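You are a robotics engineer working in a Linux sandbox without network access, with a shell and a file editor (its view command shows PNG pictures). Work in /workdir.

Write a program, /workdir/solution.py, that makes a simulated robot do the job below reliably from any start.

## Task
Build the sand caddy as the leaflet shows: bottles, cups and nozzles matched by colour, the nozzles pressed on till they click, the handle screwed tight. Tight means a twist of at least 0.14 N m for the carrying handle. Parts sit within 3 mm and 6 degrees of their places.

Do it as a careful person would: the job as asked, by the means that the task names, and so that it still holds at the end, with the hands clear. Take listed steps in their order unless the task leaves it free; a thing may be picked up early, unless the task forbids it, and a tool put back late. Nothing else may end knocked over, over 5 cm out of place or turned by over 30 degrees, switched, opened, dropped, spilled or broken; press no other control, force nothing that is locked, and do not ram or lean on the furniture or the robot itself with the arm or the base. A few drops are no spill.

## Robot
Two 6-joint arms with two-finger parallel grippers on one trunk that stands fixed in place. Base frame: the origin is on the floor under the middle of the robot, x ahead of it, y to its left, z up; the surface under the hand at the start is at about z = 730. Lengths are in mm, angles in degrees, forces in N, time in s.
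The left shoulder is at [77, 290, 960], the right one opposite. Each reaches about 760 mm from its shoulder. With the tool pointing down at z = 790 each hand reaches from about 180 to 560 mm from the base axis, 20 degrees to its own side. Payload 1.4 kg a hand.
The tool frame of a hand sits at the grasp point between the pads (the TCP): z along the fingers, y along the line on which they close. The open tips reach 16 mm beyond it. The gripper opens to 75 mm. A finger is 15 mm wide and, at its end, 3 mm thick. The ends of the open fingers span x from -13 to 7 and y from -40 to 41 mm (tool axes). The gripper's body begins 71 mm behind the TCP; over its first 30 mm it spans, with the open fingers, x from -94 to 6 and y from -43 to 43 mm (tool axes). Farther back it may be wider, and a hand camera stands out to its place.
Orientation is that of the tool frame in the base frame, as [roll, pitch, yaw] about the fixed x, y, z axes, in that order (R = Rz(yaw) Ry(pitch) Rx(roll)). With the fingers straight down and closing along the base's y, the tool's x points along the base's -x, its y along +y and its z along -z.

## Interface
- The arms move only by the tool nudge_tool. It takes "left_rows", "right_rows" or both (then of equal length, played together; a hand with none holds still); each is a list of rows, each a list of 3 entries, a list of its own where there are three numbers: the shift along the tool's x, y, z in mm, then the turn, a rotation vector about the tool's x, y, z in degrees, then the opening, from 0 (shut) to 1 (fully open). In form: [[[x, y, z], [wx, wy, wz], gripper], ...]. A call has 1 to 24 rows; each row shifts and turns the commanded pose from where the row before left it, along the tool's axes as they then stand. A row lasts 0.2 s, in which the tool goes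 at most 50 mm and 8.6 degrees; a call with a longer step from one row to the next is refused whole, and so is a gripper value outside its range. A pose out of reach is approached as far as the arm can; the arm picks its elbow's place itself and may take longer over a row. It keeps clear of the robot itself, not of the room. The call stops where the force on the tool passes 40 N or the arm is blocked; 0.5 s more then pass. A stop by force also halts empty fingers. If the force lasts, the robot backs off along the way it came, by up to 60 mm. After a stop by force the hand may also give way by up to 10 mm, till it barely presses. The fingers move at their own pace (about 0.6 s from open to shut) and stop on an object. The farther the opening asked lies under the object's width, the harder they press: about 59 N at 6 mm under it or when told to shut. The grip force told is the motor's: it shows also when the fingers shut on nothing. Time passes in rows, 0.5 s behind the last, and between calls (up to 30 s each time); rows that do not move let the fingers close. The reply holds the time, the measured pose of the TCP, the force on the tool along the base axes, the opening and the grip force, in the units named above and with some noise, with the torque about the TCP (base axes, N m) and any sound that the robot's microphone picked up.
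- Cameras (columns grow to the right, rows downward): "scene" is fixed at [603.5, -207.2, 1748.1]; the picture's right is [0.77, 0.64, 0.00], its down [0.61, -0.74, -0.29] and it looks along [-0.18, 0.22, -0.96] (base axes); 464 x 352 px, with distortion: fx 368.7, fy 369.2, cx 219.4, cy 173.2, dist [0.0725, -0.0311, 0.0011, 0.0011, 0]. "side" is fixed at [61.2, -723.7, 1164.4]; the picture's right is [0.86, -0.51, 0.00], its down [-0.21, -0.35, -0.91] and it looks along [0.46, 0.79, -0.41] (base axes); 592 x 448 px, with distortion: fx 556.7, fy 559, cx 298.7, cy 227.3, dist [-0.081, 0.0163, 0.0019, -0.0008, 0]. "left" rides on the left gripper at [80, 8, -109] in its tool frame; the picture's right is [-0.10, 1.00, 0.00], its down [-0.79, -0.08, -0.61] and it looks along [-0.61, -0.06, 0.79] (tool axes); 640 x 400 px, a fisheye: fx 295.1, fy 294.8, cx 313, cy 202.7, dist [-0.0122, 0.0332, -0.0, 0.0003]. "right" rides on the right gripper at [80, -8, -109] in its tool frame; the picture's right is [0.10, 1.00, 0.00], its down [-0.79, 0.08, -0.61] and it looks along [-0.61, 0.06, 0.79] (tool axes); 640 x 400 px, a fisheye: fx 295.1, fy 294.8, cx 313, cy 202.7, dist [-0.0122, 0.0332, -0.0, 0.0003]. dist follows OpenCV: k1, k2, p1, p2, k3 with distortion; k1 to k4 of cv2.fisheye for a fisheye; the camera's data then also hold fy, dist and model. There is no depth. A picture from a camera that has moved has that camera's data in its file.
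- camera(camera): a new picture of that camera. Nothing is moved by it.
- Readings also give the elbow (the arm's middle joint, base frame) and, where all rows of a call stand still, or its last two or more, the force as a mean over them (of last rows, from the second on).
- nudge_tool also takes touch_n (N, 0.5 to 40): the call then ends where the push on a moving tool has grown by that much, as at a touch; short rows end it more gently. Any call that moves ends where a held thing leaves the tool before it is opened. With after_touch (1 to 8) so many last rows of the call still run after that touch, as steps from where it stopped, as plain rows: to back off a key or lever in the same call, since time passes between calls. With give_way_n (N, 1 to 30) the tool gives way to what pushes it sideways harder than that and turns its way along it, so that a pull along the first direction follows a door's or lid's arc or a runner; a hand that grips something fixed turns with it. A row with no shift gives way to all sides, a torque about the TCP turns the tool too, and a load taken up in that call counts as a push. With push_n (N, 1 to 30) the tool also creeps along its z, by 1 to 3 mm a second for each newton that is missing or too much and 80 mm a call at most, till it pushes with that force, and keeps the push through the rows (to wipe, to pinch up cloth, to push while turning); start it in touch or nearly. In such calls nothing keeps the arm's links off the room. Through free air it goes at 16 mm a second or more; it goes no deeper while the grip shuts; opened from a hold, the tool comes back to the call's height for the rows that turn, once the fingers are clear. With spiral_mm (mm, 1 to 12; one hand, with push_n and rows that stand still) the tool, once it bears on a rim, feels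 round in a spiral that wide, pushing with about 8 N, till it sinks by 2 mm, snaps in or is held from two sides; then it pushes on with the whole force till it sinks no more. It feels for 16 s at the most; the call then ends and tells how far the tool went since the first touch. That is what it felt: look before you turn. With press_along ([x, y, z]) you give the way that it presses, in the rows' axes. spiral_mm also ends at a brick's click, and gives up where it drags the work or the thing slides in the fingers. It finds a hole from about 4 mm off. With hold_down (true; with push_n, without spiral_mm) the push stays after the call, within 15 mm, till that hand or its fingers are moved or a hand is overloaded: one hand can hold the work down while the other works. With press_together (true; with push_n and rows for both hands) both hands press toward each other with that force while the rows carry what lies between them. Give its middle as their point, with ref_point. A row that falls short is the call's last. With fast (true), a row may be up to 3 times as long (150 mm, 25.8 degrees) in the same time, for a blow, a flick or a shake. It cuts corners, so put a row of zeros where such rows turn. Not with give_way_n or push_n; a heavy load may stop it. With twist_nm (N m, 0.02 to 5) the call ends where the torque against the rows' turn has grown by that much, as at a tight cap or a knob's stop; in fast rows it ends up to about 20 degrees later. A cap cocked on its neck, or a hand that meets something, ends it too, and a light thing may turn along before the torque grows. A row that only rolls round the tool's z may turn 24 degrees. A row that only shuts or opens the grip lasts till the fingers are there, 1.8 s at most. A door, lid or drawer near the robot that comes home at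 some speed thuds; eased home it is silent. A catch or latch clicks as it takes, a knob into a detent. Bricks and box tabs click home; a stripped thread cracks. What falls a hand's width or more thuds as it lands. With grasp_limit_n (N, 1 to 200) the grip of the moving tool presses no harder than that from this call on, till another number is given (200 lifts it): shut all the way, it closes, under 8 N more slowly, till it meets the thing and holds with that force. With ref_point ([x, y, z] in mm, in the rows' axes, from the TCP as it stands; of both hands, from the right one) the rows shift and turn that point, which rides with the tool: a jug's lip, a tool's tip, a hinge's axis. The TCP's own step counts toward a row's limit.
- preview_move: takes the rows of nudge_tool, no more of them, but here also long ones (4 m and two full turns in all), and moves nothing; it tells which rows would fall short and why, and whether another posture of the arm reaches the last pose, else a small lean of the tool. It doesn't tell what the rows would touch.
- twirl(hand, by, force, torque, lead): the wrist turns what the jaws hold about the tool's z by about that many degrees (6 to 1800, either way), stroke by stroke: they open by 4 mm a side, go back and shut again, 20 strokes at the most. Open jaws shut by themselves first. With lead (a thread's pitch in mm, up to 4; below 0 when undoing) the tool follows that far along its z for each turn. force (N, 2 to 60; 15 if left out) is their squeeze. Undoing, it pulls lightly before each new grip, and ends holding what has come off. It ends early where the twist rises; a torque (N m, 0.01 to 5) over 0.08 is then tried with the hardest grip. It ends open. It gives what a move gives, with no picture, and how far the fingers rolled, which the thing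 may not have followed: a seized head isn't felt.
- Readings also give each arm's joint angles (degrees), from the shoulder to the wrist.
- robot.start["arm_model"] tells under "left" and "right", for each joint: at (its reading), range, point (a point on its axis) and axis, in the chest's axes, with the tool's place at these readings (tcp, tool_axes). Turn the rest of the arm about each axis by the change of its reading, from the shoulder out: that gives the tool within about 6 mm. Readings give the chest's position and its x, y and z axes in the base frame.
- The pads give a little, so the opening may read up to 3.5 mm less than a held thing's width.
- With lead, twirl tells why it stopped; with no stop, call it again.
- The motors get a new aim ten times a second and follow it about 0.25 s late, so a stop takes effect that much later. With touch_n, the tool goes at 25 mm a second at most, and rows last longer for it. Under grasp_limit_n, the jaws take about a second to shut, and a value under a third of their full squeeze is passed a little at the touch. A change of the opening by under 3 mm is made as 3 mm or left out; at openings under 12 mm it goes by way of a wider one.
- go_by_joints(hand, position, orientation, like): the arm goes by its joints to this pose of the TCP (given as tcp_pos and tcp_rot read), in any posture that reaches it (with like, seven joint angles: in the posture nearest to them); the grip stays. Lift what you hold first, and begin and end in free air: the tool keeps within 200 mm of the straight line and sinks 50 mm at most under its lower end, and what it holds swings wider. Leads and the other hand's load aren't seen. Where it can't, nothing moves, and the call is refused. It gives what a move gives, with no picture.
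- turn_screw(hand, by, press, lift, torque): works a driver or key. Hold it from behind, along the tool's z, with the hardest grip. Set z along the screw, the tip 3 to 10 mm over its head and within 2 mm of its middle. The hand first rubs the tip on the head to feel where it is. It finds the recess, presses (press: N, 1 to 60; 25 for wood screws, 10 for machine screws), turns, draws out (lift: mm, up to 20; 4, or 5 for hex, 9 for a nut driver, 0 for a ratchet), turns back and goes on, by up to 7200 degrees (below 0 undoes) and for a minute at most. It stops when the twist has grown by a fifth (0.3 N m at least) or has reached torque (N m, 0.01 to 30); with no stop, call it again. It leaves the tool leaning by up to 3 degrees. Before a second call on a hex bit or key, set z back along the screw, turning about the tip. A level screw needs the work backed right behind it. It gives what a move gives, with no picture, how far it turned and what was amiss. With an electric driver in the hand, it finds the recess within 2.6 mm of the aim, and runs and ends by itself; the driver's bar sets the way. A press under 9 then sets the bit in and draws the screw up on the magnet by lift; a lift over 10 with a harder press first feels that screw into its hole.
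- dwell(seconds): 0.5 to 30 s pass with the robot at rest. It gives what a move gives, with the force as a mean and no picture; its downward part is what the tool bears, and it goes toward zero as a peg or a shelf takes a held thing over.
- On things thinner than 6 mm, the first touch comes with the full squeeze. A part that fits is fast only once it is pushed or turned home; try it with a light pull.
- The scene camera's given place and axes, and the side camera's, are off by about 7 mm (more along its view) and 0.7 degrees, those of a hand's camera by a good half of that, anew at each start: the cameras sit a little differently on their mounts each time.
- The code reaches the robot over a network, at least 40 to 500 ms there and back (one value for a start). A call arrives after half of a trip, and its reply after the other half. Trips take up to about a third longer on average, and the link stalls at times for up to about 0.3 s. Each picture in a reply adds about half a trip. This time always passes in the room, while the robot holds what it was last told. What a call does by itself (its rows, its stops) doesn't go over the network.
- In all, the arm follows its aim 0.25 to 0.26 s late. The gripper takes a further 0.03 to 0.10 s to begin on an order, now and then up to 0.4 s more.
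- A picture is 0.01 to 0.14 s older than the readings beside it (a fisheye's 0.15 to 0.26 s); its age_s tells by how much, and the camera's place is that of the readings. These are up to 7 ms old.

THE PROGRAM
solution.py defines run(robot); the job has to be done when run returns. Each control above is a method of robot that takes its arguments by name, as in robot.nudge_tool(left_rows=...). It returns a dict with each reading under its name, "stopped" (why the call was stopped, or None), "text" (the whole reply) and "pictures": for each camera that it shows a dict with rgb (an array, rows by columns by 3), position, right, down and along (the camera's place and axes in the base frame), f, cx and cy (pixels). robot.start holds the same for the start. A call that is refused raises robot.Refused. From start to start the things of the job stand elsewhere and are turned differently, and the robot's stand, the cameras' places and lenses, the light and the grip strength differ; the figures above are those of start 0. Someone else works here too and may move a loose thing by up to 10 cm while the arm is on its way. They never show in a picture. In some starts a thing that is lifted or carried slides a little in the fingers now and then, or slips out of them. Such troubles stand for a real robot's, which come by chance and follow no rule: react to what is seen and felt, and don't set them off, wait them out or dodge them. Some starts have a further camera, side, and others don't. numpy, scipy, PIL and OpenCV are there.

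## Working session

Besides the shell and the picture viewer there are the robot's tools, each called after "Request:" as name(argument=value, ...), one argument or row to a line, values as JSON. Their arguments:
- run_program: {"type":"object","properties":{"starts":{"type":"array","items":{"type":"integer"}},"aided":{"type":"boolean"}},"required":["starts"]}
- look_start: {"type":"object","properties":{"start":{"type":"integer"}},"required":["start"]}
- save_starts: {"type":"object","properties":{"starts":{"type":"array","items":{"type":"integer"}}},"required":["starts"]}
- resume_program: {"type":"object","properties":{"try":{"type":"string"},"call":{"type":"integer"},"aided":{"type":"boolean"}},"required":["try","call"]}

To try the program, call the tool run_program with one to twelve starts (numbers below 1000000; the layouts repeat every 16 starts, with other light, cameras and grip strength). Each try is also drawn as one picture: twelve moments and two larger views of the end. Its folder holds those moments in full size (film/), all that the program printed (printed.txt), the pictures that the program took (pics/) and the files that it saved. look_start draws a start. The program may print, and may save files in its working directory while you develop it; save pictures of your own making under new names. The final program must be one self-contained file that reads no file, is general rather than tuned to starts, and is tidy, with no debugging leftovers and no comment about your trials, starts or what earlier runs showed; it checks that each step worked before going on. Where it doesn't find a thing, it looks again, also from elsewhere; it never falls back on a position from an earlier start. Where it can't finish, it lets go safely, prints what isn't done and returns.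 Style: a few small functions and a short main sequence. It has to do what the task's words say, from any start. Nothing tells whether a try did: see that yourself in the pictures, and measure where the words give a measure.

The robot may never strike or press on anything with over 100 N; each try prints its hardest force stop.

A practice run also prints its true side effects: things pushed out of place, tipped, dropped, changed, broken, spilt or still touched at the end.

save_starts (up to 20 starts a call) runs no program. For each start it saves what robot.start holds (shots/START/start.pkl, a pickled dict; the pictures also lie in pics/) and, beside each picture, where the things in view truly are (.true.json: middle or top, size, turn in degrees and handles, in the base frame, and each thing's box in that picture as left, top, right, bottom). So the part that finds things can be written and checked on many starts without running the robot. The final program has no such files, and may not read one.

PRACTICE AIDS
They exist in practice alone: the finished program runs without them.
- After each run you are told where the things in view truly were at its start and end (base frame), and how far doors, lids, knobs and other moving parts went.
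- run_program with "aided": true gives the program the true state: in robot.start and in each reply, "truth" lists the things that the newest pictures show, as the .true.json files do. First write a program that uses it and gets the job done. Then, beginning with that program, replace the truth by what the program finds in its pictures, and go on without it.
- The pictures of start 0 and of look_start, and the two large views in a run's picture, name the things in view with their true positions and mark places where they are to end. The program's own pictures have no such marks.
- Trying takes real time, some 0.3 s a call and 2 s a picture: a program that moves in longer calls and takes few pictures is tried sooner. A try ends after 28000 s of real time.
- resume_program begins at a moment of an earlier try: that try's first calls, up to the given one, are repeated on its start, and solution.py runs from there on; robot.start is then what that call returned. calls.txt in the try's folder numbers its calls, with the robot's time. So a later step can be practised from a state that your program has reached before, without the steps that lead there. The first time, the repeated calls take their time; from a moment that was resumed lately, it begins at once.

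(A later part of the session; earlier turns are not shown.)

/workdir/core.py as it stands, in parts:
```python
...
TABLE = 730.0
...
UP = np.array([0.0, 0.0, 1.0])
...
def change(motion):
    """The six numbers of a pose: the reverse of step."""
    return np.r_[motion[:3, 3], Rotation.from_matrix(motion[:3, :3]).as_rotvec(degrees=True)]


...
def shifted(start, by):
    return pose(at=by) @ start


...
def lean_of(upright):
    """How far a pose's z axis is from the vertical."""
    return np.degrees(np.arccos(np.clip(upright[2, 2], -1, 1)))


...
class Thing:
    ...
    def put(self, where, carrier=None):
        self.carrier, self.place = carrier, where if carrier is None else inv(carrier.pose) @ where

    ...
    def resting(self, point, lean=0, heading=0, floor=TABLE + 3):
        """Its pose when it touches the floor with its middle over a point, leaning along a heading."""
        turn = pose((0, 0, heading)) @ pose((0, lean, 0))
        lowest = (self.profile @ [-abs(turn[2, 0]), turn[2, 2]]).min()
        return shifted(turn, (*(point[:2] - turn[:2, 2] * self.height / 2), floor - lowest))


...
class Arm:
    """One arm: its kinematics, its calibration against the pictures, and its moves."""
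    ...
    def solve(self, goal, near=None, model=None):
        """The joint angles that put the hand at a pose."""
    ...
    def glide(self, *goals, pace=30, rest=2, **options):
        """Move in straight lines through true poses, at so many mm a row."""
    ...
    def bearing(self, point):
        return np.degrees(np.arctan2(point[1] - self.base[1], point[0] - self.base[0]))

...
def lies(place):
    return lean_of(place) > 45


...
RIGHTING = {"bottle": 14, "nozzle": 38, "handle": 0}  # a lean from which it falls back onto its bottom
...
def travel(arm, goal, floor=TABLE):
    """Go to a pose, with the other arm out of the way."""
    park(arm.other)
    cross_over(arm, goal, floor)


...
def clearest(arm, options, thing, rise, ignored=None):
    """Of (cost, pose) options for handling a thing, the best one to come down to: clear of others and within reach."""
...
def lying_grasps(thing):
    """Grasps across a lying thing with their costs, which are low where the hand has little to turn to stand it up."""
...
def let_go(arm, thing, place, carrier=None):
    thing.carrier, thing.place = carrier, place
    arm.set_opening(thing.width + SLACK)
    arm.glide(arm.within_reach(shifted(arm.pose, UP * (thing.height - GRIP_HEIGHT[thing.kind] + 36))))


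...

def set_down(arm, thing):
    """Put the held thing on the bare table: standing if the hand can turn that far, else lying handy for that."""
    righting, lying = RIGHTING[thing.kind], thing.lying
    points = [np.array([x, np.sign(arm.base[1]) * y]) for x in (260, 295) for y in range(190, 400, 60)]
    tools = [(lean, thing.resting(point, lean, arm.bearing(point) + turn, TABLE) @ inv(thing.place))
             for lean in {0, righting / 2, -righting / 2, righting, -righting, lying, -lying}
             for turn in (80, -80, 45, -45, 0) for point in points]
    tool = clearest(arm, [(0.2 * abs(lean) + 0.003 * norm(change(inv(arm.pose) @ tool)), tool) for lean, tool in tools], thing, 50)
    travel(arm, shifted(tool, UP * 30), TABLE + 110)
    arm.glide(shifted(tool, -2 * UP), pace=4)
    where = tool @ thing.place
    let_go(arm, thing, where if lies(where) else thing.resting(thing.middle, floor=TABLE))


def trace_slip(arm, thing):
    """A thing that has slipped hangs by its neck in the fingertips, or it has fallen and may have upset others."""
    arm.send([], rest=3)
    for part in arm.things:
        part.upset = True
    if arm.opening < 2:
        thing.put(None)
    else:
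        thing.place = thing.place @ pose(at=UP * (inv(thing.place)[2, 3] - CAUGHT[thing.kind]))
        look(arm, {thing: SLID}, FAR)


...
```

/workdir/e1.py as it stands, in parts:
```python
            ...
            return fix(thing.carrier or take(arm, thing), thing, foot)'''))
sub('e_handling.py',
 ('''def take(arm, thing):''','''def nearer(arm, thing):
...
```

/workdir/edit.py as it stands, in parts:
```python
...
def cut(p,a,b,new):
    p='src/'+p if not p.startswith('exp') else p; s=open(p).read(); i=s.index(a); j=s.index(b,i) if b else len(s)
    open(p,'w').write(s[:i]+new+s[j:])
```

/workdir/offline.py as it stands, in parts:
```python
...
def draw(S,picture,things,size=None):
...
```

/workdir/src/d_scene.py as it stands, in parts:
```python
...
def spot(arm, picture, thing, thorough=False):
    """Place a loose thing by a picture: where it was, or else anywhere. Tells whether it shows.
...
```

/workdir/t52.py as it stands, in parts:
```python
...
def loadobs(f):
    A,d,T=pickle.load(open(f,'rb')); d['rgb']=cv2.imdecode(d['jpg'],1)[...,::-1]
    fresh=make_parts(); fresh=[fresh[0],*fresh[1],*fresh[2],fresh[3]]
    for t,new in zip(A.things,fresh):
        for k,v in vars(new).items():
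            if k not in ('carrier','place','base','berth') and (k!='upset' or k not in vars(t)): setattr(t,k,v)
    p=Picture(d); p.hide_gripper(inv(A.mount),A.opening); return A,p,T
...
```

```bash
cd /workdir && grep -E "CHAOS|^PICK_UP|pick_up|set_down|PLACED|PRINT|!!" runs/062_start8002/dev.txt | grep -v preview_move | cut -c1-200 | head -50; echo;  grep -E "CHAOS|^PICK_UP|pick_up|set_down|PLACED|PRINT|!!" runs/062_start8008/dev.txt | grep -v preview_move | cut -c1-200 | tail -32
```

```text
PICK_UP purple bottle call 105 left est (array([413.32, 368.44, 772.16]), 0) true ([414.0, 369.0, 772.0], -64.0, 0, [734.0, 811.0])
   pick_up -> True call 113 est (array([410.42, 369.29, 795.4 ]), 1) true ([412.0, 368.0, 796.0], -64.0, 1, [757.0, 834.0]) tool 11 12
   !! 115 nudge_tool None ['heard: thud']
CHAOS dropped purple bottle call 115 from [410.11 369.12 756.9 ]
PRINT Trying again: the purple bottle has slipped
PICK_UP purple bottle call 122 left est (array([209.45, 361.68, 748.78]), 88) true ([211.0, 365.0, 747.0], -65.0, 90, [724.0, 769.0])
   pick_up -> True call 130 est (array([211.38, 357.67, 771.25]), 90) true ([210.0, 359.0, 770.0], -96.0, 91, [746.0, 794.0]) tool -4 31
   set_down -> None call 135 est (array([260., 370., 747.]), 90) true ([259.0, 370.0, 747.0], -71.0, 90, [724.0, 770.0]) tool 20 31
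PICK_UP purple bottle call 135 left est (array([260., 370., 747.]), 90) true ([259.0, 370.0, 747.0], -71.0, 90, [724.0, 770.0])
   pick_up -> True call 143 est (array([256.35, 370.17, 771.5 ]), 89) true ([259.0, 370.0, 772.0], -71.0, 90, [749.0, 795.0]) tool 19 12
   set_down -> None call 148 est (array([260., 370., 747.]), 90) true ([263.0, 367.0, 747.0], -70.0, 90, [723.0, 771.0]) tool 19 12
PICK_UP purple bottle call 148 left est (array([260., 370., 747.]), 90) true ([263.0, 367.0, 747.0], -70.0, 90, [723.0, 771.0])
   pick_up -> True call 158 est (array([262.51, 367.48, 771.36]), 90) true ([266.0, 368.0, 771.0], -70.0, 90, [747.0, 796.0]) tool 19 11
   set_down -> None call 163 est (array([260., 370., 747.]), 90) true ([260.0, 377.0, 747.0], -71.0, 90, [727.0, 767.0]) tool 19 11
PICK_UP purple bottle call 163 left est (array([260., 370., 747.]), 90) true ([260.0, 377.0, 747.0], -71.0, 90, [727.0, 767.0])
   pick_up -> True call 171 est (array([257.32, 376.92, 771.38]), 89) true ([260.0, 378.0, 771.0], -71.0, 90, [751.0, 791.0]) tool 19 12
   set_down -> None call 176 est (array([260., 370., 747.]), 90) true ([262.0, 371.0, 747.0], -71.0, 90, [726.0, 767.0]) tool 19 12
PICK_UP purple bottle call 176 left est (array([260., 370., 747.]), 90) true ([262.0, 371.0, 747.0], -71.0, 90, [726.0, 767.0])
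   pick_up -> True call 185 est (array([261.23, 370.47, 770.98]), 90) true ([264.0, 372.0, 771.0], -74.0, 91, [750.0, 791.0]) tool 19 11
   set_down -> None call 190 est (array([260., 370., 747.]), 90) true ([261.0, 371.0, 747.0], -71.0, 90, [726.0, 767.0]) tool 19 11
PICK_UP purple bottle call 190 left est (array([260., 370., 747.]), 90) true ([261.0, 371.0, 747.0], -71.0, 90, [726.0, 767.0])
   pick_up -> True call 199 est (array([259.89, 370.28, 769.93]), 89) true ([262.0, 371.0, 770.0], -71.0, 90, [750.0, 790.0]) tool 19 12
   set_down -> None call 204 est (array([260., 370., 747.]), 90) true ([263.0, 371.0, 747.0], -71.0, 90, [726.0, 767.0]) tool 19 11
PICK_UP purple bottle call 204 left est (array([260., 370., 747.]), 90) true ([263.0, 371.0, 747.0], -71.0, 90, [726.0, 767.0])
   pick_up -> True call 212 est (array([261.58, 370.44, 771.07]), 89) true ([264.0, 372.0, 771.0], -72.0, 90, [751.0, 791.0]) tool 19 12
   set_down -> None call 217 est (array([260., 370., 747.]), 90) true ([260.0, 370.0, 747.0], -71.0, 90, [726.0, 767.0]) tool 19 12
PICK_UP purple bottle call 217 left est (array([260., 370., 747.]), 90) true ([260.0, 370.0, 747.0], -71.0, 90, [726.0, 767.0])
   pick_up -> True call 226 est (array([258.22, 369.35, 771.26]), 90) true ([260.0, 370.0, 772.0], -72.0, 90, [752.0, 792.0]) tool 19 12
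   set_down -> None call 231 est (array([260., 370., 747.]), 90) true ([261.0, 370.0, 747.0], -71.0, 90, [726.0, 767.0]) tool 19 11
PICK_UP purple bottle call 231 left est (array([260., 370., 747.]), 90) true ([261.0, 370.0, 747.0], -71.0, 90, [726.0, 767.0])
   pick_up -> True call 239 est (array([262.6 , 370.96, 771.85]), 90) true ([265.0, 372.0, 772.0], -75.0, 91, [751.0, 792.0]) tool 19 11
   set_down -> None call 244 est (array([260., 370., 747.]), 90) true ([262.0, 371.0, 747.0], -71.0, 90, [726.0, 767.0]) tool 19 11
PICK_UP purple bottle call 244 left est (array([260., 370., 747.]), 90) true ([262.0, 371.0, 747.0], -71.0, 90, [726.0, 767.0])
   pick_up -> True call 253 est (array([261.55, 370.47, 771.9 ]), 90) true ([264.0, 371.0, 772.0], -74.0, 91, [751.0, 792.0]) tool 19 12
   set_down -> None call 258 est (array([260., 370., 747.]), 90) true ([262.0, 371.0, 747.0], -71.0, 90, [726.0, 767.0]) tool 19 12
PRINT Trying again: the purple bottle could not be taken
PICK_UP purple bottle call 259 left est (array([260., 370., 747.]), 90) true ([262.0, 371.0, 747.0], -71.0, 90, [726.0, 767.0])
   pick_up -> True call 268 est (array([261.55, 370.69, 771.33]), 90) true ([265.0, 372.0, 771.0], -74.0, 91, [751.0, 792.0]) tool 19 12
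   set_down -> None call 273 est (array([260., 370., 747.]), 90) true ([263.0, 371.0, 747.0], -72.0, 90, [726.0, 767.0]) tool 19 10
PICK_UP purple bottle call 273 left est (array([260., 370., 747.]), 90) true ([263.0, 371.0, 747.0], -72.0, 90, [726.0, 767.0])
   pick_up -> True call 283 est (array([261.73, 370.47, 771.55]), 90) true ([265.0, 371.0, 772.0], -74.0, 91, [751.0, 792.0]) tool 19 11
   set_down -> None call 288 est (array([260., 370., 747.]), 90) true ([263.0, 371.0, 747.0], -72.0, 90, [726.0, 767.0]) tool 19 11
PICK_UP purple bottle call 288 left est (array([260., 370., 747.]), 90) true ([263.0, 371.0, 747.0], -72.0, 90, [726.0, 767.0])
   pick_up -> True call 298 est (array([258.71, 369.51, 770.58]), 89) true ([261.0, 370.0, 770.0], -71.0, 90, [750.0, 790.0]) tool 19 12
   set_down -> None call 303 est (array([260., 370., 747.]), 90) true ([261.0, 371.0, 747.0], -72.0, 90, [726.0, 767.0]) tool 19 11
PICK_UP purple bottle call 303 left est (array([260., 370., 747.]), 90) true ([261.0, 371.0, 747.0], -72.0, 90, [726.0, 767.0])
   pick_up -> True call 312 est (array([259.98, 369.85, 771.3 ]), 90) true ([262.0, 371.0, 771.0], -73.0, 90, [751.0, 791.0]) tool 19 12
   set_down -> None call 317 est (array([260., 370., 747.]), 90) true ([262.0, 371.0, 747.0], -72.0, 90, [726.0, 767.0]) tool 19 11
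PICK_UP purple bottle call 317 left est (array([260., 370., 747.]), 90) true ([262.0, 371.0, 747.0], -72.0, 90, [726.0, 767.0])
   pick_up -> True call 326 est (array([260.59, 370.39, 772.03]), 90) true ([263.0, 371.0, 772.0], -74.0, 91, [751.0, 792.0]) tool 19 11

   !! 156 nudge_tool stopped in row 5 (left hand): the held thing left the tool; the commanded pose is now the measured one ['stopped in row 5 (left hand): the held thing left the tool; the commanded 
PRINT Trying again: the blue bottle has slipped
PICK_UP blue bottle call 163 left est (array([495.85, 360.38, 749.69]), 91) true ([489.0, 372.0, 751.0], -124.0, 90, [727.0, 775.0])
   pick_up -> True call 174 est (array([497.51, 364.66, 768.97]), 90) true ([486.0, 382.0, 768.0], -145.0, 91, [744.0, 792.0]) tool 117 16
CHAOS dropped blue bottle call 176 from [479.95 398.93 768.78]
PRINT Trying again: the blue bottle has slipped
PICK_UP blue bottle call 184 left est (array([308.25, 372.66, 748.12]), 92) true ([302.0, 384.0, 747.0], -163.0, 90, [723.0, 770.0])
   pick_up -> True call 195 est (array([307.94, 370.39, 772.28]), 90) true ([303.0, 384.0, 772.0], -163.0, 90, [748.0, 795.0]) tool 107 40
   set_down -> None call 201 est (array([295.77, 369.61, 768.5 ]), 0) true ([292.0, 382.0, 768.0], -141.0, 0, [730.0, 807.0]) tool 97 50
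PICK_UP blue bottle call 201 left est (array([295.77, 369.61, 768.5 ]), 0) true ([292.0, 382.0, 768.0], -141.0, 0, [730.0, 807.0])
   pick_up -> True call 210 est (array([295.56, 368.95, 795.09]), 0) true ([291.0, 382.0, 795.0], -140.0, 0, [756.0, 834.0]) tool 36 12
PLACED blue bottle call 237 t 367.5 ([282.0, 72.0, 782.0], 96.0, 0, [744.0, 821.0]) base ([315.0, 25.0, 747.0], 0.0, 0, [730.0, 764.0])
PICK_UP green bottle call 237 left est (array([500.07, 307.45, 771.55]), 0) true ([494.0, 319.0, 772.0], -97.0, 0, [734.0, 811.0])
   pick_up -> True call 246 est (array([499.63, 307.76, 794.01]), 1) true ([493.0, 319.0, 794.0], -97.0, 1, [755.0, 833.0]) tool 1 11
CHAOS dropped green bottle call 248 from [499.16 307.67 755.51]
PRINT Trying again: the green bottle has slipped
PICK_UP green bottle call 255 left est (array([487.45,  86.29, 749.62]), 88) true ([484.0, 97.0, 747.0], -83.0, 90, [723.0, 771.0])
   pick_up -> True call 265 est (array([484.01,  85.83, 769.9 ]), 88) true ([480.0, 99.0, 766.0], -84.0, 89, [741.0, 790.0]) tool 6 27
   set_down -> None call 271 est (array([294.02, 188.83, 768.5 ]), 0) true ([291.0, 206.0, 768.0], -96.0, 0, [730.0, 807.0]) tool 56 47
PICK_UP green bottle call 271 left est (array([294.02, 188.83, 768.5 ]), 0) true ([291.0, 206.0, 768.0], -96.0, 0, [730.0, 807.0])
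   pick_up -> True call 281 est (array([299.12, 193.73, 794.46]), 0) true ([293.0, 206.0, 794.0], -96.0, 0, [756.0, 833.0]) tool -46 12
PLACED green bottle call 302 t 481.3 ([348.0, 71.0, 782.0], -90.0, 0, [744.0, 821.0]) base ([315.0, 25.0, 747.0], 0.0, 0, [730.0, 764.0])
PICK_UP yellow bottle call 302 left est (array([486.13, 600.15, 748.35]), 92) true ([482.0, 615.0, 747.0], 115.0, 90, [726.0, 768.0])
   !! 305 nudge_tool stopped in row 6 (left hand): the arm was blocked; the commanded pose is now the measured one ['the left forearm leant on something, up to 26 N', 'stopped in row 6 (left hand): th
PRINT Trying again: the left hand was stopped on its way
PICK_UP yellow bottle call 307 left est (array([486.13, 600.15, 748.35]), 92) true ([482.0, 615.0, 747.0], 115.0, 90, [726.0, 768.0])
   !! 309 nudge_tool stopped in row 23 (left hand): the force on the tool passed its limit at 40 N (the readings are from after the stop); the commanded pose is now the measured one ['the left forearm
PRINT Trying again: the left hand was stopped on its way
PICK_UP yellow bottle call 311 left est (array([486.13, 600.15, 748.35]), 92) true ([482.0, 615.0, 747.0], 115.0, 90, [726.0, 768.0])
   !! 313 nudge_tool stopped in row 20 (left hand): the arm was blocked; the commanded pose is now the measured one ['the left forearm leant on something, up to 20 N', 'stopped in row 20 (left hand): 
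PRINT Trying again: the left hand was stopped on its way
PRINT ended at yellow bottle
```

```bash
cd /workdir && cat > t55.py <<'EOF'
from t52 import *
import core
f=sys.argv[1]; name=sys.argv[2]; side=sys.argv[3]; bare=len(sys.argv)>4
A,p,T=loadobs(f); A=A if A.side==side else A.other; th=[t for t in A.things if t.name==name][0]
if bare:
    for t in A.things:
        if t is not th: t.place=None
Arm.may_go=lambda s,*g: True
points=[np.array([x,np.sign(A.base[1])*y]) for x in (260,295) for y in range(190,400,60)]
def options(arm,thing):
    righting,lying=RIGHTING[thing.kind],thing.lying
    return [(lean, thing.resting(point, lean, arm.bearing(point) + turn, TABLE) @ inv(thing.place))
             for lean in {0, righting / 2, -righting / 2, righting, -righting, lying, -lying}
             for turn in (80, -80, 45, -45, 0) for point in points]
for lean in (th.lying,-th.lying):
  for turn in (80,-80,45,-45,0):
    row=[]
    for pt in points:
        th.put(th.resting(pt,lean,A.bearing(pt)+turn,TABLE))
        try:
            g=clearest(A,lying_grasps(th),th,50,th); A.links=A.solve(g); th.put(th.pose,A)
            t=clearest(A,[(0.2*abs(l)+0.003*norm(change(inv(g)@t)),t) for l,t in options(A,th)],th,50)
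            row.append(f'{lean_of(t@th.place):3.0f}')
        except Failure: row.append('  x')
    print(lean,turn,*row,flush=True)
EOF
export OMP_NUM_THREADS=1; (timeout 550 python3 t55.py runs/062_start8002/obs/139.pkl "purple bottle" left > /tmp/a 2>&1 &  timeout 550 python3 t55.py runs/062_start8002/obs/139.pkl "purple bottle" left bare > /tmp/b 2>&1; wait); cat /tmp/a; echo; cat /tmp/b; ls runs/062_start8002/obs | sed -n 18,26p
```

```text
90 80   0   0   0   7   0   0   0   0
90 -80  90   7   0   0  90   7   0   0
90 45   0   0   0   0   0   0   0   0
90 -45  90  14   0   0  90  14   0   0
90 0  14   7   0   0   7   0   0  90
-90 80  90   7   0   0  90   0  90  90
-90 -80   0   0   0   7   0   0   0   0
-90 45  90  90  90   0  90  90   0   0
-90 -45   0   7  90  90   0   0   0   7
-90 0  90  90  90  90   7  90  90  90

90 80   0   0   0   7   0   0   0   7
90 -80   7   0   0   0   0   0   0   0
90 45   0   0   0  14   0   0   0  14
90 -45   0   0   0   0   0   0   0   0
90 0   0   0   0   0   0   0   0   0
-90 80  90   7   0   0   0   0   0   0
-90 -80  90   0   0   7   0   0   0   0
-90 45  90  90  90   0  90   7   0   0
-90 -45   0   7  90  90   0   0   0   7
-90 0  90  90  90  90   7  90  90  90
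105.pkl
109.pkl
122.pkl
126.pkl
139.pkl
152.pkl
167.pkl
180.pkl
194.pkl
```

```bash
cd /workdir && python3 - <<'EOF'
from edit import *
cut('e_handling.py','def set_down(','def trace_slip(','''def resting_places(arm, thing):
    """Hand poses that put the held thing on the bare table, with their costs.

    Standing is best. Lying, it is easiest to stand up if it points away from the arm and doesn't lie as it did before.
    """
    righting, options = RIGHTING[thing.kind], []
    for point in [np.array([x, np.sign(arm.base[1]) * y]) for x in (260, 295) for y in range(190, 400, 60)]:
        for lean in {0, righting / 2, -righting / 2, righting, -righting, thing.lying, -thing.lying}:
            for turn in (80, -80, 45, -45, 0):
                tool = thing.resting(point, lean, arm.bearing(point) + turn, TABLE) @ inv(thing.place)
                move, off_outward = norm(change(inv(arm.pose) @ tool)), abs(turn) if lean > 0 else 180 - abs(turn)
                extra = 0.003 * move if abs(lean) <= righting else 0.05 * off_outward + 6 * np.exp(-move / 100)
                options.append((0.2 * abs(lean) + extra, tool))
    return options


def set_down(arm, thing):
    """Put the held thing on the bare table: standing if the hand can turn that far, else lying handy for that."""
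    tool = clearest(arm, resting_places(arm, thing), thing, 50)
    travel(arm, shifted(tool, UP * 30), TABLE + 110)
    arm.glide(shifted(tool, -2 * UP), pace=4)
    where = tool @ thing.place
    let_go(arm, thing, where if lies(where) else thing.resting(thing.middle, floor=TABLE))


''')
EOF
python3 build.py
cat > t56.py <<'EOF'
from t52 import *
import core
f=sys.argv[1]; name=sys.argv[2]; side=sys.argv[3]
A,p,T=loadobs(f); A=A if A.side==side else A.other; th=[t for t in A.things if t.name==name][0]
Arm.may_go=lambda s,*g: True
points=[np.array([x,np.sign(A.base[1])*y]) for x in (260,295) for y in range(190,400,60)]
memo={}
def rounds(place,depth=0):
    key=tuple(place.round(1).ravel())
    if key in memo: return memo[key]
    if depth>5: return 99
    th.put(place)
    try:
        g=clearest(A,lying_grasps(th),th,50,th); A.links=A.solve(g); th.put(th.pose,A); A.links=A.solve(shifted(g,25*UP))
        t=clearest(A,resting_places(A,th),th,50); w=t@th.place
        r=1+(rounds(w,depth+1) if lies(w) else 0)
    except Failure: r=50
    memo[key]=r; return r
for lean in (th.lying,-th.lying):
  for turn in (80,-80,45,-45,0):
    print(lean,turn,*[f'{rounds(th.resting(pt,lean,A.bearing(pt)+turn,TABLE)):3d}' for pt in points],flush=True)
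EOF
export OMP_NUM_THREADS=1; time (timeout 550 python3 t56.py runs/062_start8002/obs/139.pkl "purple bottle" left > /tmp/a 2>&1 &  timeout 550 python3 t56.py runs/062_start8002/obs/139.pkl "handle" right > /tmp/b 2>&1; wait); cat /tmp/a; echo; cat /tmp/b
```

```text
90 80   1   1   1   1   1   1   1   1
90 -80   2   1   1   1   2   1   1   1
90 45   1   1   1   1   1   1   1   1
90 -45   3   1   1   1   2   1   1   1
90 0   1   1   1   1   1   1   1   2
-90 80   2   1   1   1   2   1   2   2
-90 -80   1   1   1   1   1   1   1   1
-90 45   2   2   2   1   2   2   1   1
-90 -45   1   1   3   3   1   1   1   1
-90 0   3   3   3   3   1   2   2   2

87.4 80   2   1   1   1   1   1   1   1
87.4 -80   1   1   1   2   1   1   1   2
87.4 45   1   1   1   1   1   1   1   1
87.4 -45   1   1   1   3   1   1   1   2
87.4 0   1   1   1   1   2   1   1   1
-87.4 80   2   1   3   3   1   1   2   2
-87.4 -80   3   3   1   2   2   1   1   1
-87.4 45   2   3   3  50   1   1   3   3
-87.4 -45  50  50   3   2   3   3   3   1
-87.4 0  50  50  50  50   3   3   3   3
real	2m47.539s
user	4m45.098s
sys	0m0.080s
```

```bash
cd /workdir && export OMP_NUM_THREADS=1; time (timeout 550 python3 t56.py runs/062_start8002/obs/139.pkl "purple bottle" right > /tmp/a 2>&1 &  timeout 550 python3 t56.py runs/062_start8002/obs/139.pkl "purple nozzle" right > /tmp/b 2>&1; wait); cat /tmp/a; echo; cat /tmp/b; grep -E "!! (305|309|313)" -B3 -A3 runs/062_start8008/dev.txt | cut -c1-330 | head -30
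```

```text
90 80   1   1   1   1   1   1   1   1
90 -80   1   1   1   1   1   1   1   1
90 45   1   1   1   1   1   1   1   1
90 -45   1   1   1   1   1   1   1   1
90 0   1   1   1   1   1   1   1   1
-90 80   1   1   1   2   1   1   1   1
-90 -80   2   1   1   1   1   1   1   1
-90 45   1   1   2   2   1   1   1   1
-90 -45   2   2   2   1   3   1   1   1
-90 0   2   2   2   2   1   2   2   2

90 80   1   1   1   1   1   1   1   1
90 -80   1   1   1   1   1   1   1   1
90 45   1   1   1   1   1   1   1   1
90 -45   1   1   1   1   1   1   1   1
90 0   1   1   1   1   1   1   1   1
-90 80   1   1   1   1   1   1   1   1
-90 -80   1   1   1   1   1   1   1   1
-90 45   1   1   1   2   1   1   1   1
-90 -45   2   1   1   1   1   1   1   1
-90 0   2   2   2   2   1   1   1   1
PLACED green bottle call 302 t 481.3 ([348.0, 71.0, 782.0], -90.0, 0, [744.0, 821.0]) base ([315.0, 25.0, 747.0], 0.0, 0, [730.0, 764.0])
SAVED before_yellow_bottle call 302 t 481.3
PICK_UP yellow bottle call 302 left est (array([486.13, 600.15, 748.35]), 92) true ([482.0, 615.0, 747.0], 115.0, 90, [726.0, 768.0])
   !! 305 nudge_tool stopped in row 6 (left hand): the arm was blocked; the commanded pose is now the measured one ['the left forearm leant on something, up to 26 N', 'stopped in row 6 (left hand): the arm was blocked; the commanded pose is now the measured one']
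   glide call 306 t 491.6 to [499.05 606.49 802.65] miss [ 21.72 -40.63  51.27] dq [ 4.31 -2.76 -6.29  9.38 -2.6  -0.76] lead [-0.15  0.09 -0.25  0.15  0.01 -0.08] trim [-0. -0. -0. -0.  0. -0.]
PRINT Trying again: the left hand was stopped on its way
   glide call 307 t 497.1 to [300.   330.08 970.  ] miss [ 0.39 -0.35 -0.57] dq [ 0.09 -0.03  0.15 -0.24  0.07  0.33] lead [ 0.33 -0.77  0.5  -0.26  0.46  0.09] trim [-0. -0. -0. -0.  0. -0.]
SAVED before_yellow_bottle call 307 t 497.1
PICK_UP yellow bottle call 307 left est (array([486.13, 600.15, 748.35]), 92) true ([482.0, 615.0, 747.0], 115.0, 90, [726.0, 768.0])
   !! 309 nudge_tool stopped in row 23 (left hand): the force on the tool passed its limit at 40 N (the readings are from after the stop); the commanded pose is now the measured one ['the left forearm leant on something, up to 8 N', 'stopped in row 23 (left hand): the force on the tool passed its limit at 40 N (the readings are 
   glide call 310 t 505.1 to [499.05 606.49 802.65] miss [ -5.54 -43.68  73.92] dq [  3.09 -10.21   2.3    9.47  -2.1   -0.69] lead [-0.15 -0.04 -0.19  0.11  0.   -0.05] trim [-0. -0. -0. -0.  0. -0.]
PRINT Trying again: the left hand was stopped on its way
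   glide call 311 t 510.3 to [300.   330.08 970.  ] miss [ 0.29 -0.24  1.  ] dq [ 0.12 -0.16 -0.1   0.02  0.14  0.27] lead [ 0.3  -0.64  0.74 -0.52  0.38  0.15] trim [-0. -0. -0. -0.  0. -0.]
SAVED before_yellow_bottle call 311 t 510.3
PICK_UP yellow bottle call 311 left est (array([486.13, 600.15, 748.35]), 92) true ([482.0, 615.0, 747.0], 115.0, 90, [726.0, 768.0])
   !! 313 nudge_tool stopped in row 20 (left hand): the arm was blocked; the commanded pose is now the measured one ['the left forearm leant on something, up to 20 N', 'stopped in row 20 (left hand): the arm was blocked; the commanded pose is now the measured one']
   glide call 314 t 517.6 to [499.05 606.49 802.65] miss [-40.8  -45.   153.56] dq [  1.12 -17.68  -2.66  22.09  -1.45  -0.38] lead [-0.15 -0.07  0.12 -0.05 -0.08 -0.08] trim [-0. -0. -0. -0.  0. -0.]
PRINT Trying again: the left hand was stopped on its way
   glide call 315 t 522.6 to [300.   330.08 970.  ] miss [-0.97  0.37  0.9 ] dq [-0.24 -0.47  0.18 -0.01 -0.09  0.21] lead [ 0.66 -0.33  0.47 -0.49  0.6   0.18] trim [-0. -0. -0. -0.  0. -0.]
real	2m57.823s
user	5m38.042s
sys	0m0.103s
```

View /workdir/runs/062_start8008/film.png

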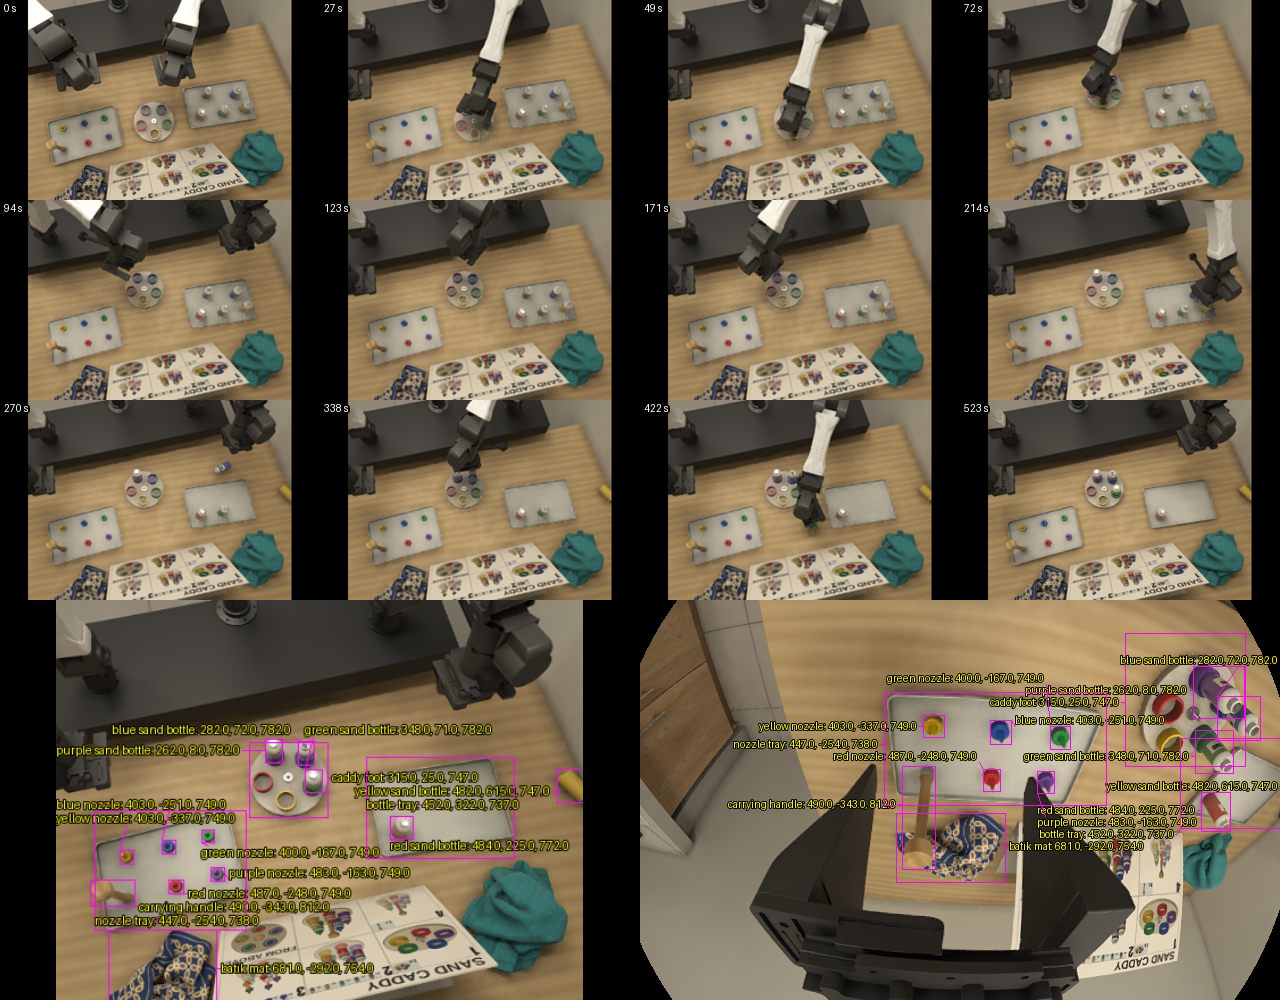

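```bash
cd /workdir && grep -E "CHAOS|^PICK_UP|pick_up|set_down|PRINT|!!" runs/062_start8005/dev.txt | grep -v preview_move | awk '/dropped blue/{p=1} p' | cut -c1-170 | head -42; echo;  awk '/dropped green/{p=1} p' runs/062_start8009/dev.txt | grep -E "CHAOS|^PICK_UP|pick_up|set_down|PLACED|PRINT|!!|fit .*foot" | grep -v preview_move | cut -c1-200 | head -36
```

```text
CHAOS dropped blue bottle call 166 from [357.65 343.78 756.64]
PRINT Trying again: the blue bottle has slipped
PICK_UP blue bottle call 182 left est (array([330.91,  36.82, 777.99]), 92) true ([248.0, 357.0, 747.0], 109.0, 90, [724.0, 770.0])
   pick_up -> False call 186 est None true ([248.0, 357.0, 747.0], 109.0, 90, [724.0, 770.0]) tool -48 43
PICK_UP blue bottle call 189 left est (array([358.61,  15.33, 799.12]), 13) true ([248.0, 357.0, 747.0], 109.0, 90, [724.0, 770.0])
   pick_up -> False call 193 est (array([329.33,   1.3 , 775.07]), 79) true ([248.0, 357.0, 747.0], 109.0, 90, [724.0, 770.0]) tool -23 12
PICK_UP blue bottle call 193 left est (array([329.33,   1.3 , 775.07]), 79) true ([248.0, 357.0, 747.0], 109.0, 90, [724.0, 770.0])
   pick_up -> False call 197 est None true ([248.0, 357.0, 747.0], 109.0, 90, [724.0, 770.0]) tool -6 16
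PICK_UP blue bottle call 200 left est (array([272.2 , 354.1 , 748.76]), 89) true ([248.0, 357.0, 747.0], 109.0, 90, [724.0, 770.0])
   pick_up -> True call 210 est (array([267.78, 357.96, 771.28]), 89) true ([248.0, 357.0, 770.0], 109.0, 91, [747.0, 793.0]) tool 16 24
   set_down -> None call 215 est (array([295., 370., 747.]), 90) true ([276.0, 363.0, 747.0], 110.0, 90, [723.0, 770.0]) tool 17 23
PICK_UP blue bottle call 215 left est (array([295., 370., 747.]), 90) true ([276.0, 363.0, 747.0], 110.0, 90, [723.0, 770.0])
   pick_up -> True call 224 est (array([296.93, 362.74, 770.3 ]), 89) true ([278.0, 363.0, 770.0], 110.0, 90, [746.0, 793.0]) tool 17 12
   set_down -> None call 229 est (array([295., 370., 747.]), 90) true ([273.0, 369.0, 747.0], 110.0, 90, [723.0, 770.0]) tool 16 11
PICK_UP blue bottle call 229 left est (array([295., 370., 747.]), 90) true ([273.0, 369.0, 747.0], 110.0, 90, [723.0, 770.0])
   pick_up -> True call 239 est (array([293.53, 369.47, 770.84]), 89) true ([273.0, 369.0, 771.0], 110.0, 90, [747.0, 794.0]) tool 17 12
   set_down -> None call 244 est (array([295., 370., 747.]), 90) true ([276.0, 370.0, 747.0], 110.0, 90, [723.0, 770.0]) tool 17 11
PICK_UP blue bottle call 244 left est (array([295., 370., 747.]), 90) true ([276.0, 370.0, 747.0], 110.0, 90, [723.0, 770.0])
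   pick_up -> True call 252 est (array([296.48, 370.31, 771.58]), 89) true ([276.0, 370.0, 770.0], 110.0, 90, [747.0, 794.0]) tool 17 12
   set_down -> None call 257 est (array([295., 370., 747.]), 90) true ([274.0, 369.0, 747.0], 110.0, 90, [723.0, 770.0]) tool 17 11
PICK_UP blue bottle call 257 left est (array([295., 370., 747.]), 90) true ([274.0, 369.0, 747.0], 110.0, 90, [723.0, 770.0])
   pick_up -> True call 266 est (array([295.83, 370.13, 770.84]), 89) true ([276.0, 370.0, 771.0], 110.0, 90, [747.0, 795.0]) tool 16 12
   set_down -> None call 271 est (array([295., 370., 747.]), 90) true ([273.0, 369.0, 747.0], 110.0, 90, [723.0, 770.0]) tool 17 11
PICK_UP blue bottle call 271 left est (array([295., 370., 747.]), 90) true ([273.0, 369.0, 747.0], 110.0, 90, [723.0, 770.0])
   pick_up -> True call 279 est (array([296.18, 370.24, 771.98]), 90) true ([276.0, 370.0, 772.0], 111.0, 90, [748.0, 795.0]) tool 17 12
   set_down -> None call 284 est (array([295., 370., 747.]), 90) true ([273.0, 369.0, 747.0], 110.0, 90, [723.0, 770.0]) tool 17 12
PICK_UP blue bottle call 284 left est (array([295., 370., 747.]), 90) true ([273.0, 369.0, 747.0], 110.0, 90, [723.0, 770.0])
   pick_up -> True call 295 est (array([296.01, 370.48, 772.56]), 90) true ([275.0, 370.0, 772.0], 111.0, 91, [748.0, 796.0]) tool 17 12
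   set_down -> None call 300 est (array([295., 370., 747.]), 90) true ([273.0, 370.0, 747.0], 65.0, 90, [723.0, 770.0]) tool -29 12
PRINT Trying again: the blue bottle could not be taken
PICK_UP blue bottle call 301 left est (array([295., 370., 747.]), 90) true ([273.0, 370.0, 747.0], 65.0, 90, [723.0, 770.0])
   pick_up -> True call 310 est (array([295.96, 371.78, 773.09]), 89) true ([276.0, 370.0, 773.0], 66.0, 91, [749.0, 797.0]) tool -28 8
   set_down -> None call 315 est (array([295., 370., 747.]), 90) true ([270.0, 367.0, 747.0], 30.0, 90, [723.0, 770.0]) tool -64 7
PICK_UP blue bottle call 315 left est (array([295., 370., 747.]), 90) true ([270.0, 367.0, 747.0], 30.0, 90, [723.0, 770.0])
   pick_up -> True call 324 est (array([293.89, 368.8 , 772.62]), 90) true ([270.0, 368.0, 771.0], 30.0, 90, [748.0, 795.0]) tool -63 24
   set_down -> None call 330 est (array([298.27, 368.96, 768.5 ]), 0) true ([281.0, 362.0, 768.0], -26.0, 0, [730.0, 807.0]) tool -63 52
PICK_UP blue bottle call 330 left est (array([298.27, 368.96, 768.5 ]), 0) true ([281.0, 362.0, 768.0], -26.0, 0, [730.0, 807.0])
   pick_up -> True call 339 est (array([301.87, 361.73, 797.69]), 0) true ([280.0, 362.0, 794.0], -26.0, 1, [756.0, 833.0]) tool 56 12
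PICK_UP green bottle call 371 left est (array([525.58, 246.3 , 771.29]), 0) true ([508.0, 261.0, 772.0], -89.0, 0, [734.0, 811.0])
   pick_up -> True call 380 est (array([524.65, 247.89, 794.17]), 1) true ([507.0, 261.0, 794.0], -90.0, 1, [755.0, 833.0]) tool -7 11
CHAOS dropped green bottle call 382 from [524.17 247.86 755.68]
PRINT Trying again: the green bottle has slipped

CHAOS dropped green bottle call 213 from [504.73 240.33 753.32]
PRINT Trying again: the green bottle has slipped
PICK_UP green bottle call 220 left est (array([446.34, 242.04, 750.07]), 89) true ([446.0, 257.0, 751.0], -92.0, 90, [733.0, 769.0])
   pick_up -> True call 229 est (array([441.03, 240.93, 771.83]), 88) true ([440.0, 258.0, 771.0], -92.0, 89, [752.0, 789.0]) tool -2 43
   set_down -> None call 235 est (array([296.31, 249.11, 768.5 ]), 0) true ([295.0, 268.0, 768.0], -105.0, 0, [730.0, 807.0]) tool -12 45
PICK_UP green bottle call 235 left est (array([296.31, 249.11, 768.5 ]), 0) true ([295.0, 268.0, 768.0], -105.0, 0, [730.0, 807.0])
   pick_up -> True call 244 est (array([296.96, 249.27, 794.7 ]), 0) true ([294.0, 268.0, 773.0], -111.0, 2, [734.0, 812.0]) tool -32 12
   fit 68 call 248 green bottle:0.15 foot:0.84 moved [-0.39 -0.26 -0.21 -0.53 -0.45  0.14  0.16 -0.06] pass [-0.04 -0.02 -0.19] 0.1s
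   fit 69 call 251 foot:0.82 moved [ 1.76 -3.85 -2.68] pass [ 0.05 -0.    0.27] 0.1s
   fit 70 call 255 green bottle:0.13 foot:0.83 moved [-0.32 -0.27 -0.06 -0.6   0.25  0.14  1.08  0.11] pass [-0.1  -0.09 -0.22] 0.1s
   fit 71 call 258 foot:0.87 moved [ 2.94 -3.29 -2.08] pass [ 0.05 -0.    0.28] 0.1s
   fit 72 call 262 green bottle:0.16 foot:0.81 moved [-0.46 -0.27  0.01 -0.41  0.16 -0.45  0.54  0.04] pass [-0.08 -0.   -0.14] 0.1s
   fit 73 call 265 foot:0.83 moved [ 2.1  -3.72 -2.21] pass [0.04 0.   0.21] 0.1s
PRINT Trying again: the green bottle could not be brought to its place
   set_down -> None call 270 est (array([254.83, 191.48, 768.5 ]), 0) true ([253.0, 213.0, 768.0], -151.0, 0, [730.0, 807.0]) tool -73 11
PICK_UP green bottle call 271 left est (array([254.83, 191.48, 768.5 ]), 0) true ([253.0, 213.0, 768.0], -151.0, 0, [730.0, 807.0])
   pick_up -> False call 276 est (array([256.02, 186.18, 766.32]), 12) true ([253.0, 213.0, 768.0], -151.0, 0, [730.0, 807.0]) tool -69 5
PICK_UP green bottle call 276 left est (array([256.02, 186.18, 766.32]), 12) true ([253.0, 213.0, 768.0], -151.0, 0, [730.0, 807.0])
   pick_up -> True call 287 est (array([256.98, 186.18, 790.74]), 12) true ([253.0, 212.0, 792.0], -151.0, 0, [753.0, 830.0]) tool -69 5
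   fit 80 call 291 green bottle:0.37 foot:0.80 moved [ 0.42 -0.12 -0.25  0.17  0.4  -1.8   1.01 -0.04] pass [-0.07  0.22  0.12] 0.1s
   fit 81 call 294 green bottle:0.70 foot:0.69 moved [ 0.1  -0.08 -0.22 -0.26 -0.25  0.99  0.78 -0.17] pass [-0.05 -0.08 -0.06] 0.1s
   fit 82 call 343 green bottle:0.64 foot:0.71 moved [ 0.46 -0.02 -0.02  0.15 -0.26 -0.46 -1.14  0.  ] pass [ 0.01 -0.03  0.21] 0.1s
   fit 83 call 347 green bottle:0.58 foot:0.85 moved [-0.01  0.13 -0.07  0.42  0.09  0.67 -0.47  0.2 ] pass [ 0.04 -0.09 -0.49] 0.1s
   fit 84 call 361 green bottle:0.62 foot:0.83 moved [ 0.76  0.16  0.12 -0.53 -0.18] pass [ 0.01 -0.05  0.14] 0.1s
PLACED green bottle call 361 t 562.7 ([369.0, -12.0, 782.0], 152.0, 0, [744.0, 821.0]) base ([315.0, 3.0, 747.0], -68.0, 0, [730.0, 764.0])
PICK_UP yellow bottle call 361 left est (array([513.46, 331.43, 771.71]), 0) true ([511.0, 350.0, 772.0], -69.0, 0, [734.0, 811.0])
   pick_up -> True call 369 est (array([509.  , 334.33, 791.04]), 1) true ([507.0, 350.0, 789.0], -69.0, 1, [751.0, 828.0]) tool 4 11
   !! 371 nudge_tool None ['heard: thud']
CHAOS dropped yellow bottle call 371 from [508.54 334.1  752.54]
PRINT Trying again: the yellow bottle has slipped
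PICK_UP yellow bottle call 378 left est (array([461.68, 248.65, 749.02]), 89) true ([460.0, 267.0, 751.0], -65.0, 90, [732.0, 770.0])
   pick_up -> True call 387 est (array([457.1 , 249.72, 771.75]), 88) true ([456.0, 268.0, 771.0], -65.0, 89, [751.0, 791.0]) tool 25 43
   set_down -> None call 393 est (array([295.8 , 250.42, 768.5 ]), 0) true ([295.0, 268.0, 768.0], -67.0, 0, [730.0, 807.0]) tool 33 46
PICK_UP yellow bottle call 393 left est (array([295.8 , 250.42, 768.5 ]), 0) true ([295.0, 268.0, 768.0], -67.0, 0, [730.0, 807.0])
   pick_up -> True call 402 est (array([296.68, 248.57, 793.61]), 0) true ([294.0, 267.0, 793.0], -67.0, 0, [754.0, 831.0]) tool -52 12
   fit 95 call 406 yellow bottle:0.82 foot:0.87 moved [ 0.02  0.03  0.35  0.15 -0.34 -0.03  0.07  0.38] pass [-0.04 -0.   -0.19] 0.1s
```

```bash
cd /workdir && grep -E "call (182|186|189|193|197|200) " runs/062_start8005/dev.txt | grep -E "blue bottle:" | cut -c1-170;  grep -E "call (276|281|280) " runs/062_start8009/dev.txt | grep -E "green bottle:" | cut -c1-170; cat > t57.py <<'EOF'
from t52 import *
from offline import draw
ims=[]
for run,n,name in (('062_start8005',182,'blue bottle'),('062_start8005',189,'blue bottle'),('062_start8005',193,'blue bottle'),('062_start8009',276,'green bottle')):
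    A,p,T=loadobs(f'runs/{run}/obs/{n}.pkl'); th=[t for t in A.things if t.name==name][0]
    last=[]; b=core.best_of
    def spy(ss): last[:]=ss; return b(ss)
    core.best_of=spy; e,d,pl=A.errors,A.doubt,th.place; spot(A,p,th,True); core.best_of=b
    S=b(last); print(run,n,[(round(s.match[th],2),round(s.score,2),s.support) for s in sorted(last,key=lambda s:-s.match[th])[:6]])
    ims.append(draw(S,p,[th],480))
    if n==276: ims.append(draw(last[0],p,[th],480)); ims.append(ims[-1]*0)
cv2.imwrite('pics/m.png',np.vstack([np.hstack(ims[:3]),np.hstack(ims[3:])]))
EOF
python3 t57.py
```

```text
   best of 44 (lean 92) 55 call 182 blue bottle:0.44 moved [ -3.31  12.9   -0.41  -1.14  -1.43 -18.19] pass [-0.01 -0.02 -0.02] 0.1s
   fit 56 call 186 blue bottle:0.14 moved [-0.55 -1.07  0.08 -0.01 -0.01 -0.3 ] pass [ 0.02  0.07 -0.  ] 0.1s
   best of 27 (lean 90) 57 call 186 blue bottle:0.33 moved [ 3.92 -8.53  1.3  -0.17 -0.34  3.26] pass [0.04 0.   0.03] 0.1s
   best of 18 (lean 13) 60 call 189 blue bottle:0.46 moved [  1.1   -0.03  -0.82 -12.67  -1.51  -0.  ] pass [ 0.  0. -0.] 0.1s
   fit 65 call 193 blue bottle:0.02 moved [0.65 0.55 0.01] pass [ 0.02 -0.05  0.  ] 0.1s
   best of 29 (lean 79) 66 call 193 blue bottle:0.51 moved [ 3.88  0.25 -3.13  0.34 10.78 -3.69] pass [ 0.   -0.   -0.01] 0.1s
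   fit 69 call 197 blue bottle:0.04 moved [ 0.43  0.96  0.02 -0.02  0.01 -1.37] pass [ 0.01 -0.06 -0.  ] 0.1s
   best of 42 (lean 91) 70 call 197 blue bottle:0.34 moved [  4.23 -15.86   1.03   0.51  -0.     5.6 ] pass [0.02 0.03 0.04] 0.1s
   best of 44 (lean 89) 74 call 200 blue bottle:0.74 moved [-14.96  -8.71  -1.24  -0.16   1.22  15.75] pass [-0.02  0.02 -0.05] 0.1s
   fit 74 call 276 green bottle:0.37 moved [-0.08  0.06 -0.03] pass [-0.    0.   -0.02] 0.1s
   best of 8 (lean 12) 75 call 276 green bottle:0.81 moved [  1.28  -5.37  -2.15 -11.81  -2.83   0.01] pass [ 0.01  0.   -0.  ] 0.1s
   fit 77 call 280 green bottle:0.87 moved [ 0.07  0.   -0.04] pass [ 0.   -0.   -0.03] 0.1s
   best of 4 (lean 12) 78 call 280 green bottle:0.87 moved [ 0.07  0.   -0.04] pass [ 0.   -0.   -0.03] 0.1s
062_start8005 182 [(0.47, 0.32, 26), (0.45, 0.3, 25), (0.44, 0.44, 24), (0.42, 0.27, 40), (0.38, 0.38, 21), (0.36, 0.36, 34)]
062_start8005 189 [(0.46, 0.31, 26), (0.32, 0.17, 23), (0.29, 0.29, 20), (0.26, 0.11, 16), (0.25, 0.25, 15), (0.18, 0.18, 10)]
062_start8005 193 [(0.51, 0.36, 28), (0.36, 0.21, 27), (0.26, 0.26, 21), (0.24, 0.24, 13), (0.23, 0.23, 22), (0.22, 0.22, 17)]
062_start8009 276 [(0.81, 0.66, 57), (0.37, 0.37, 34), (0.0, 0.0, 1), (0.0, 0.0, 2), (0.0, 0.0, 0), (0.0, -0.15, 1)]
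```

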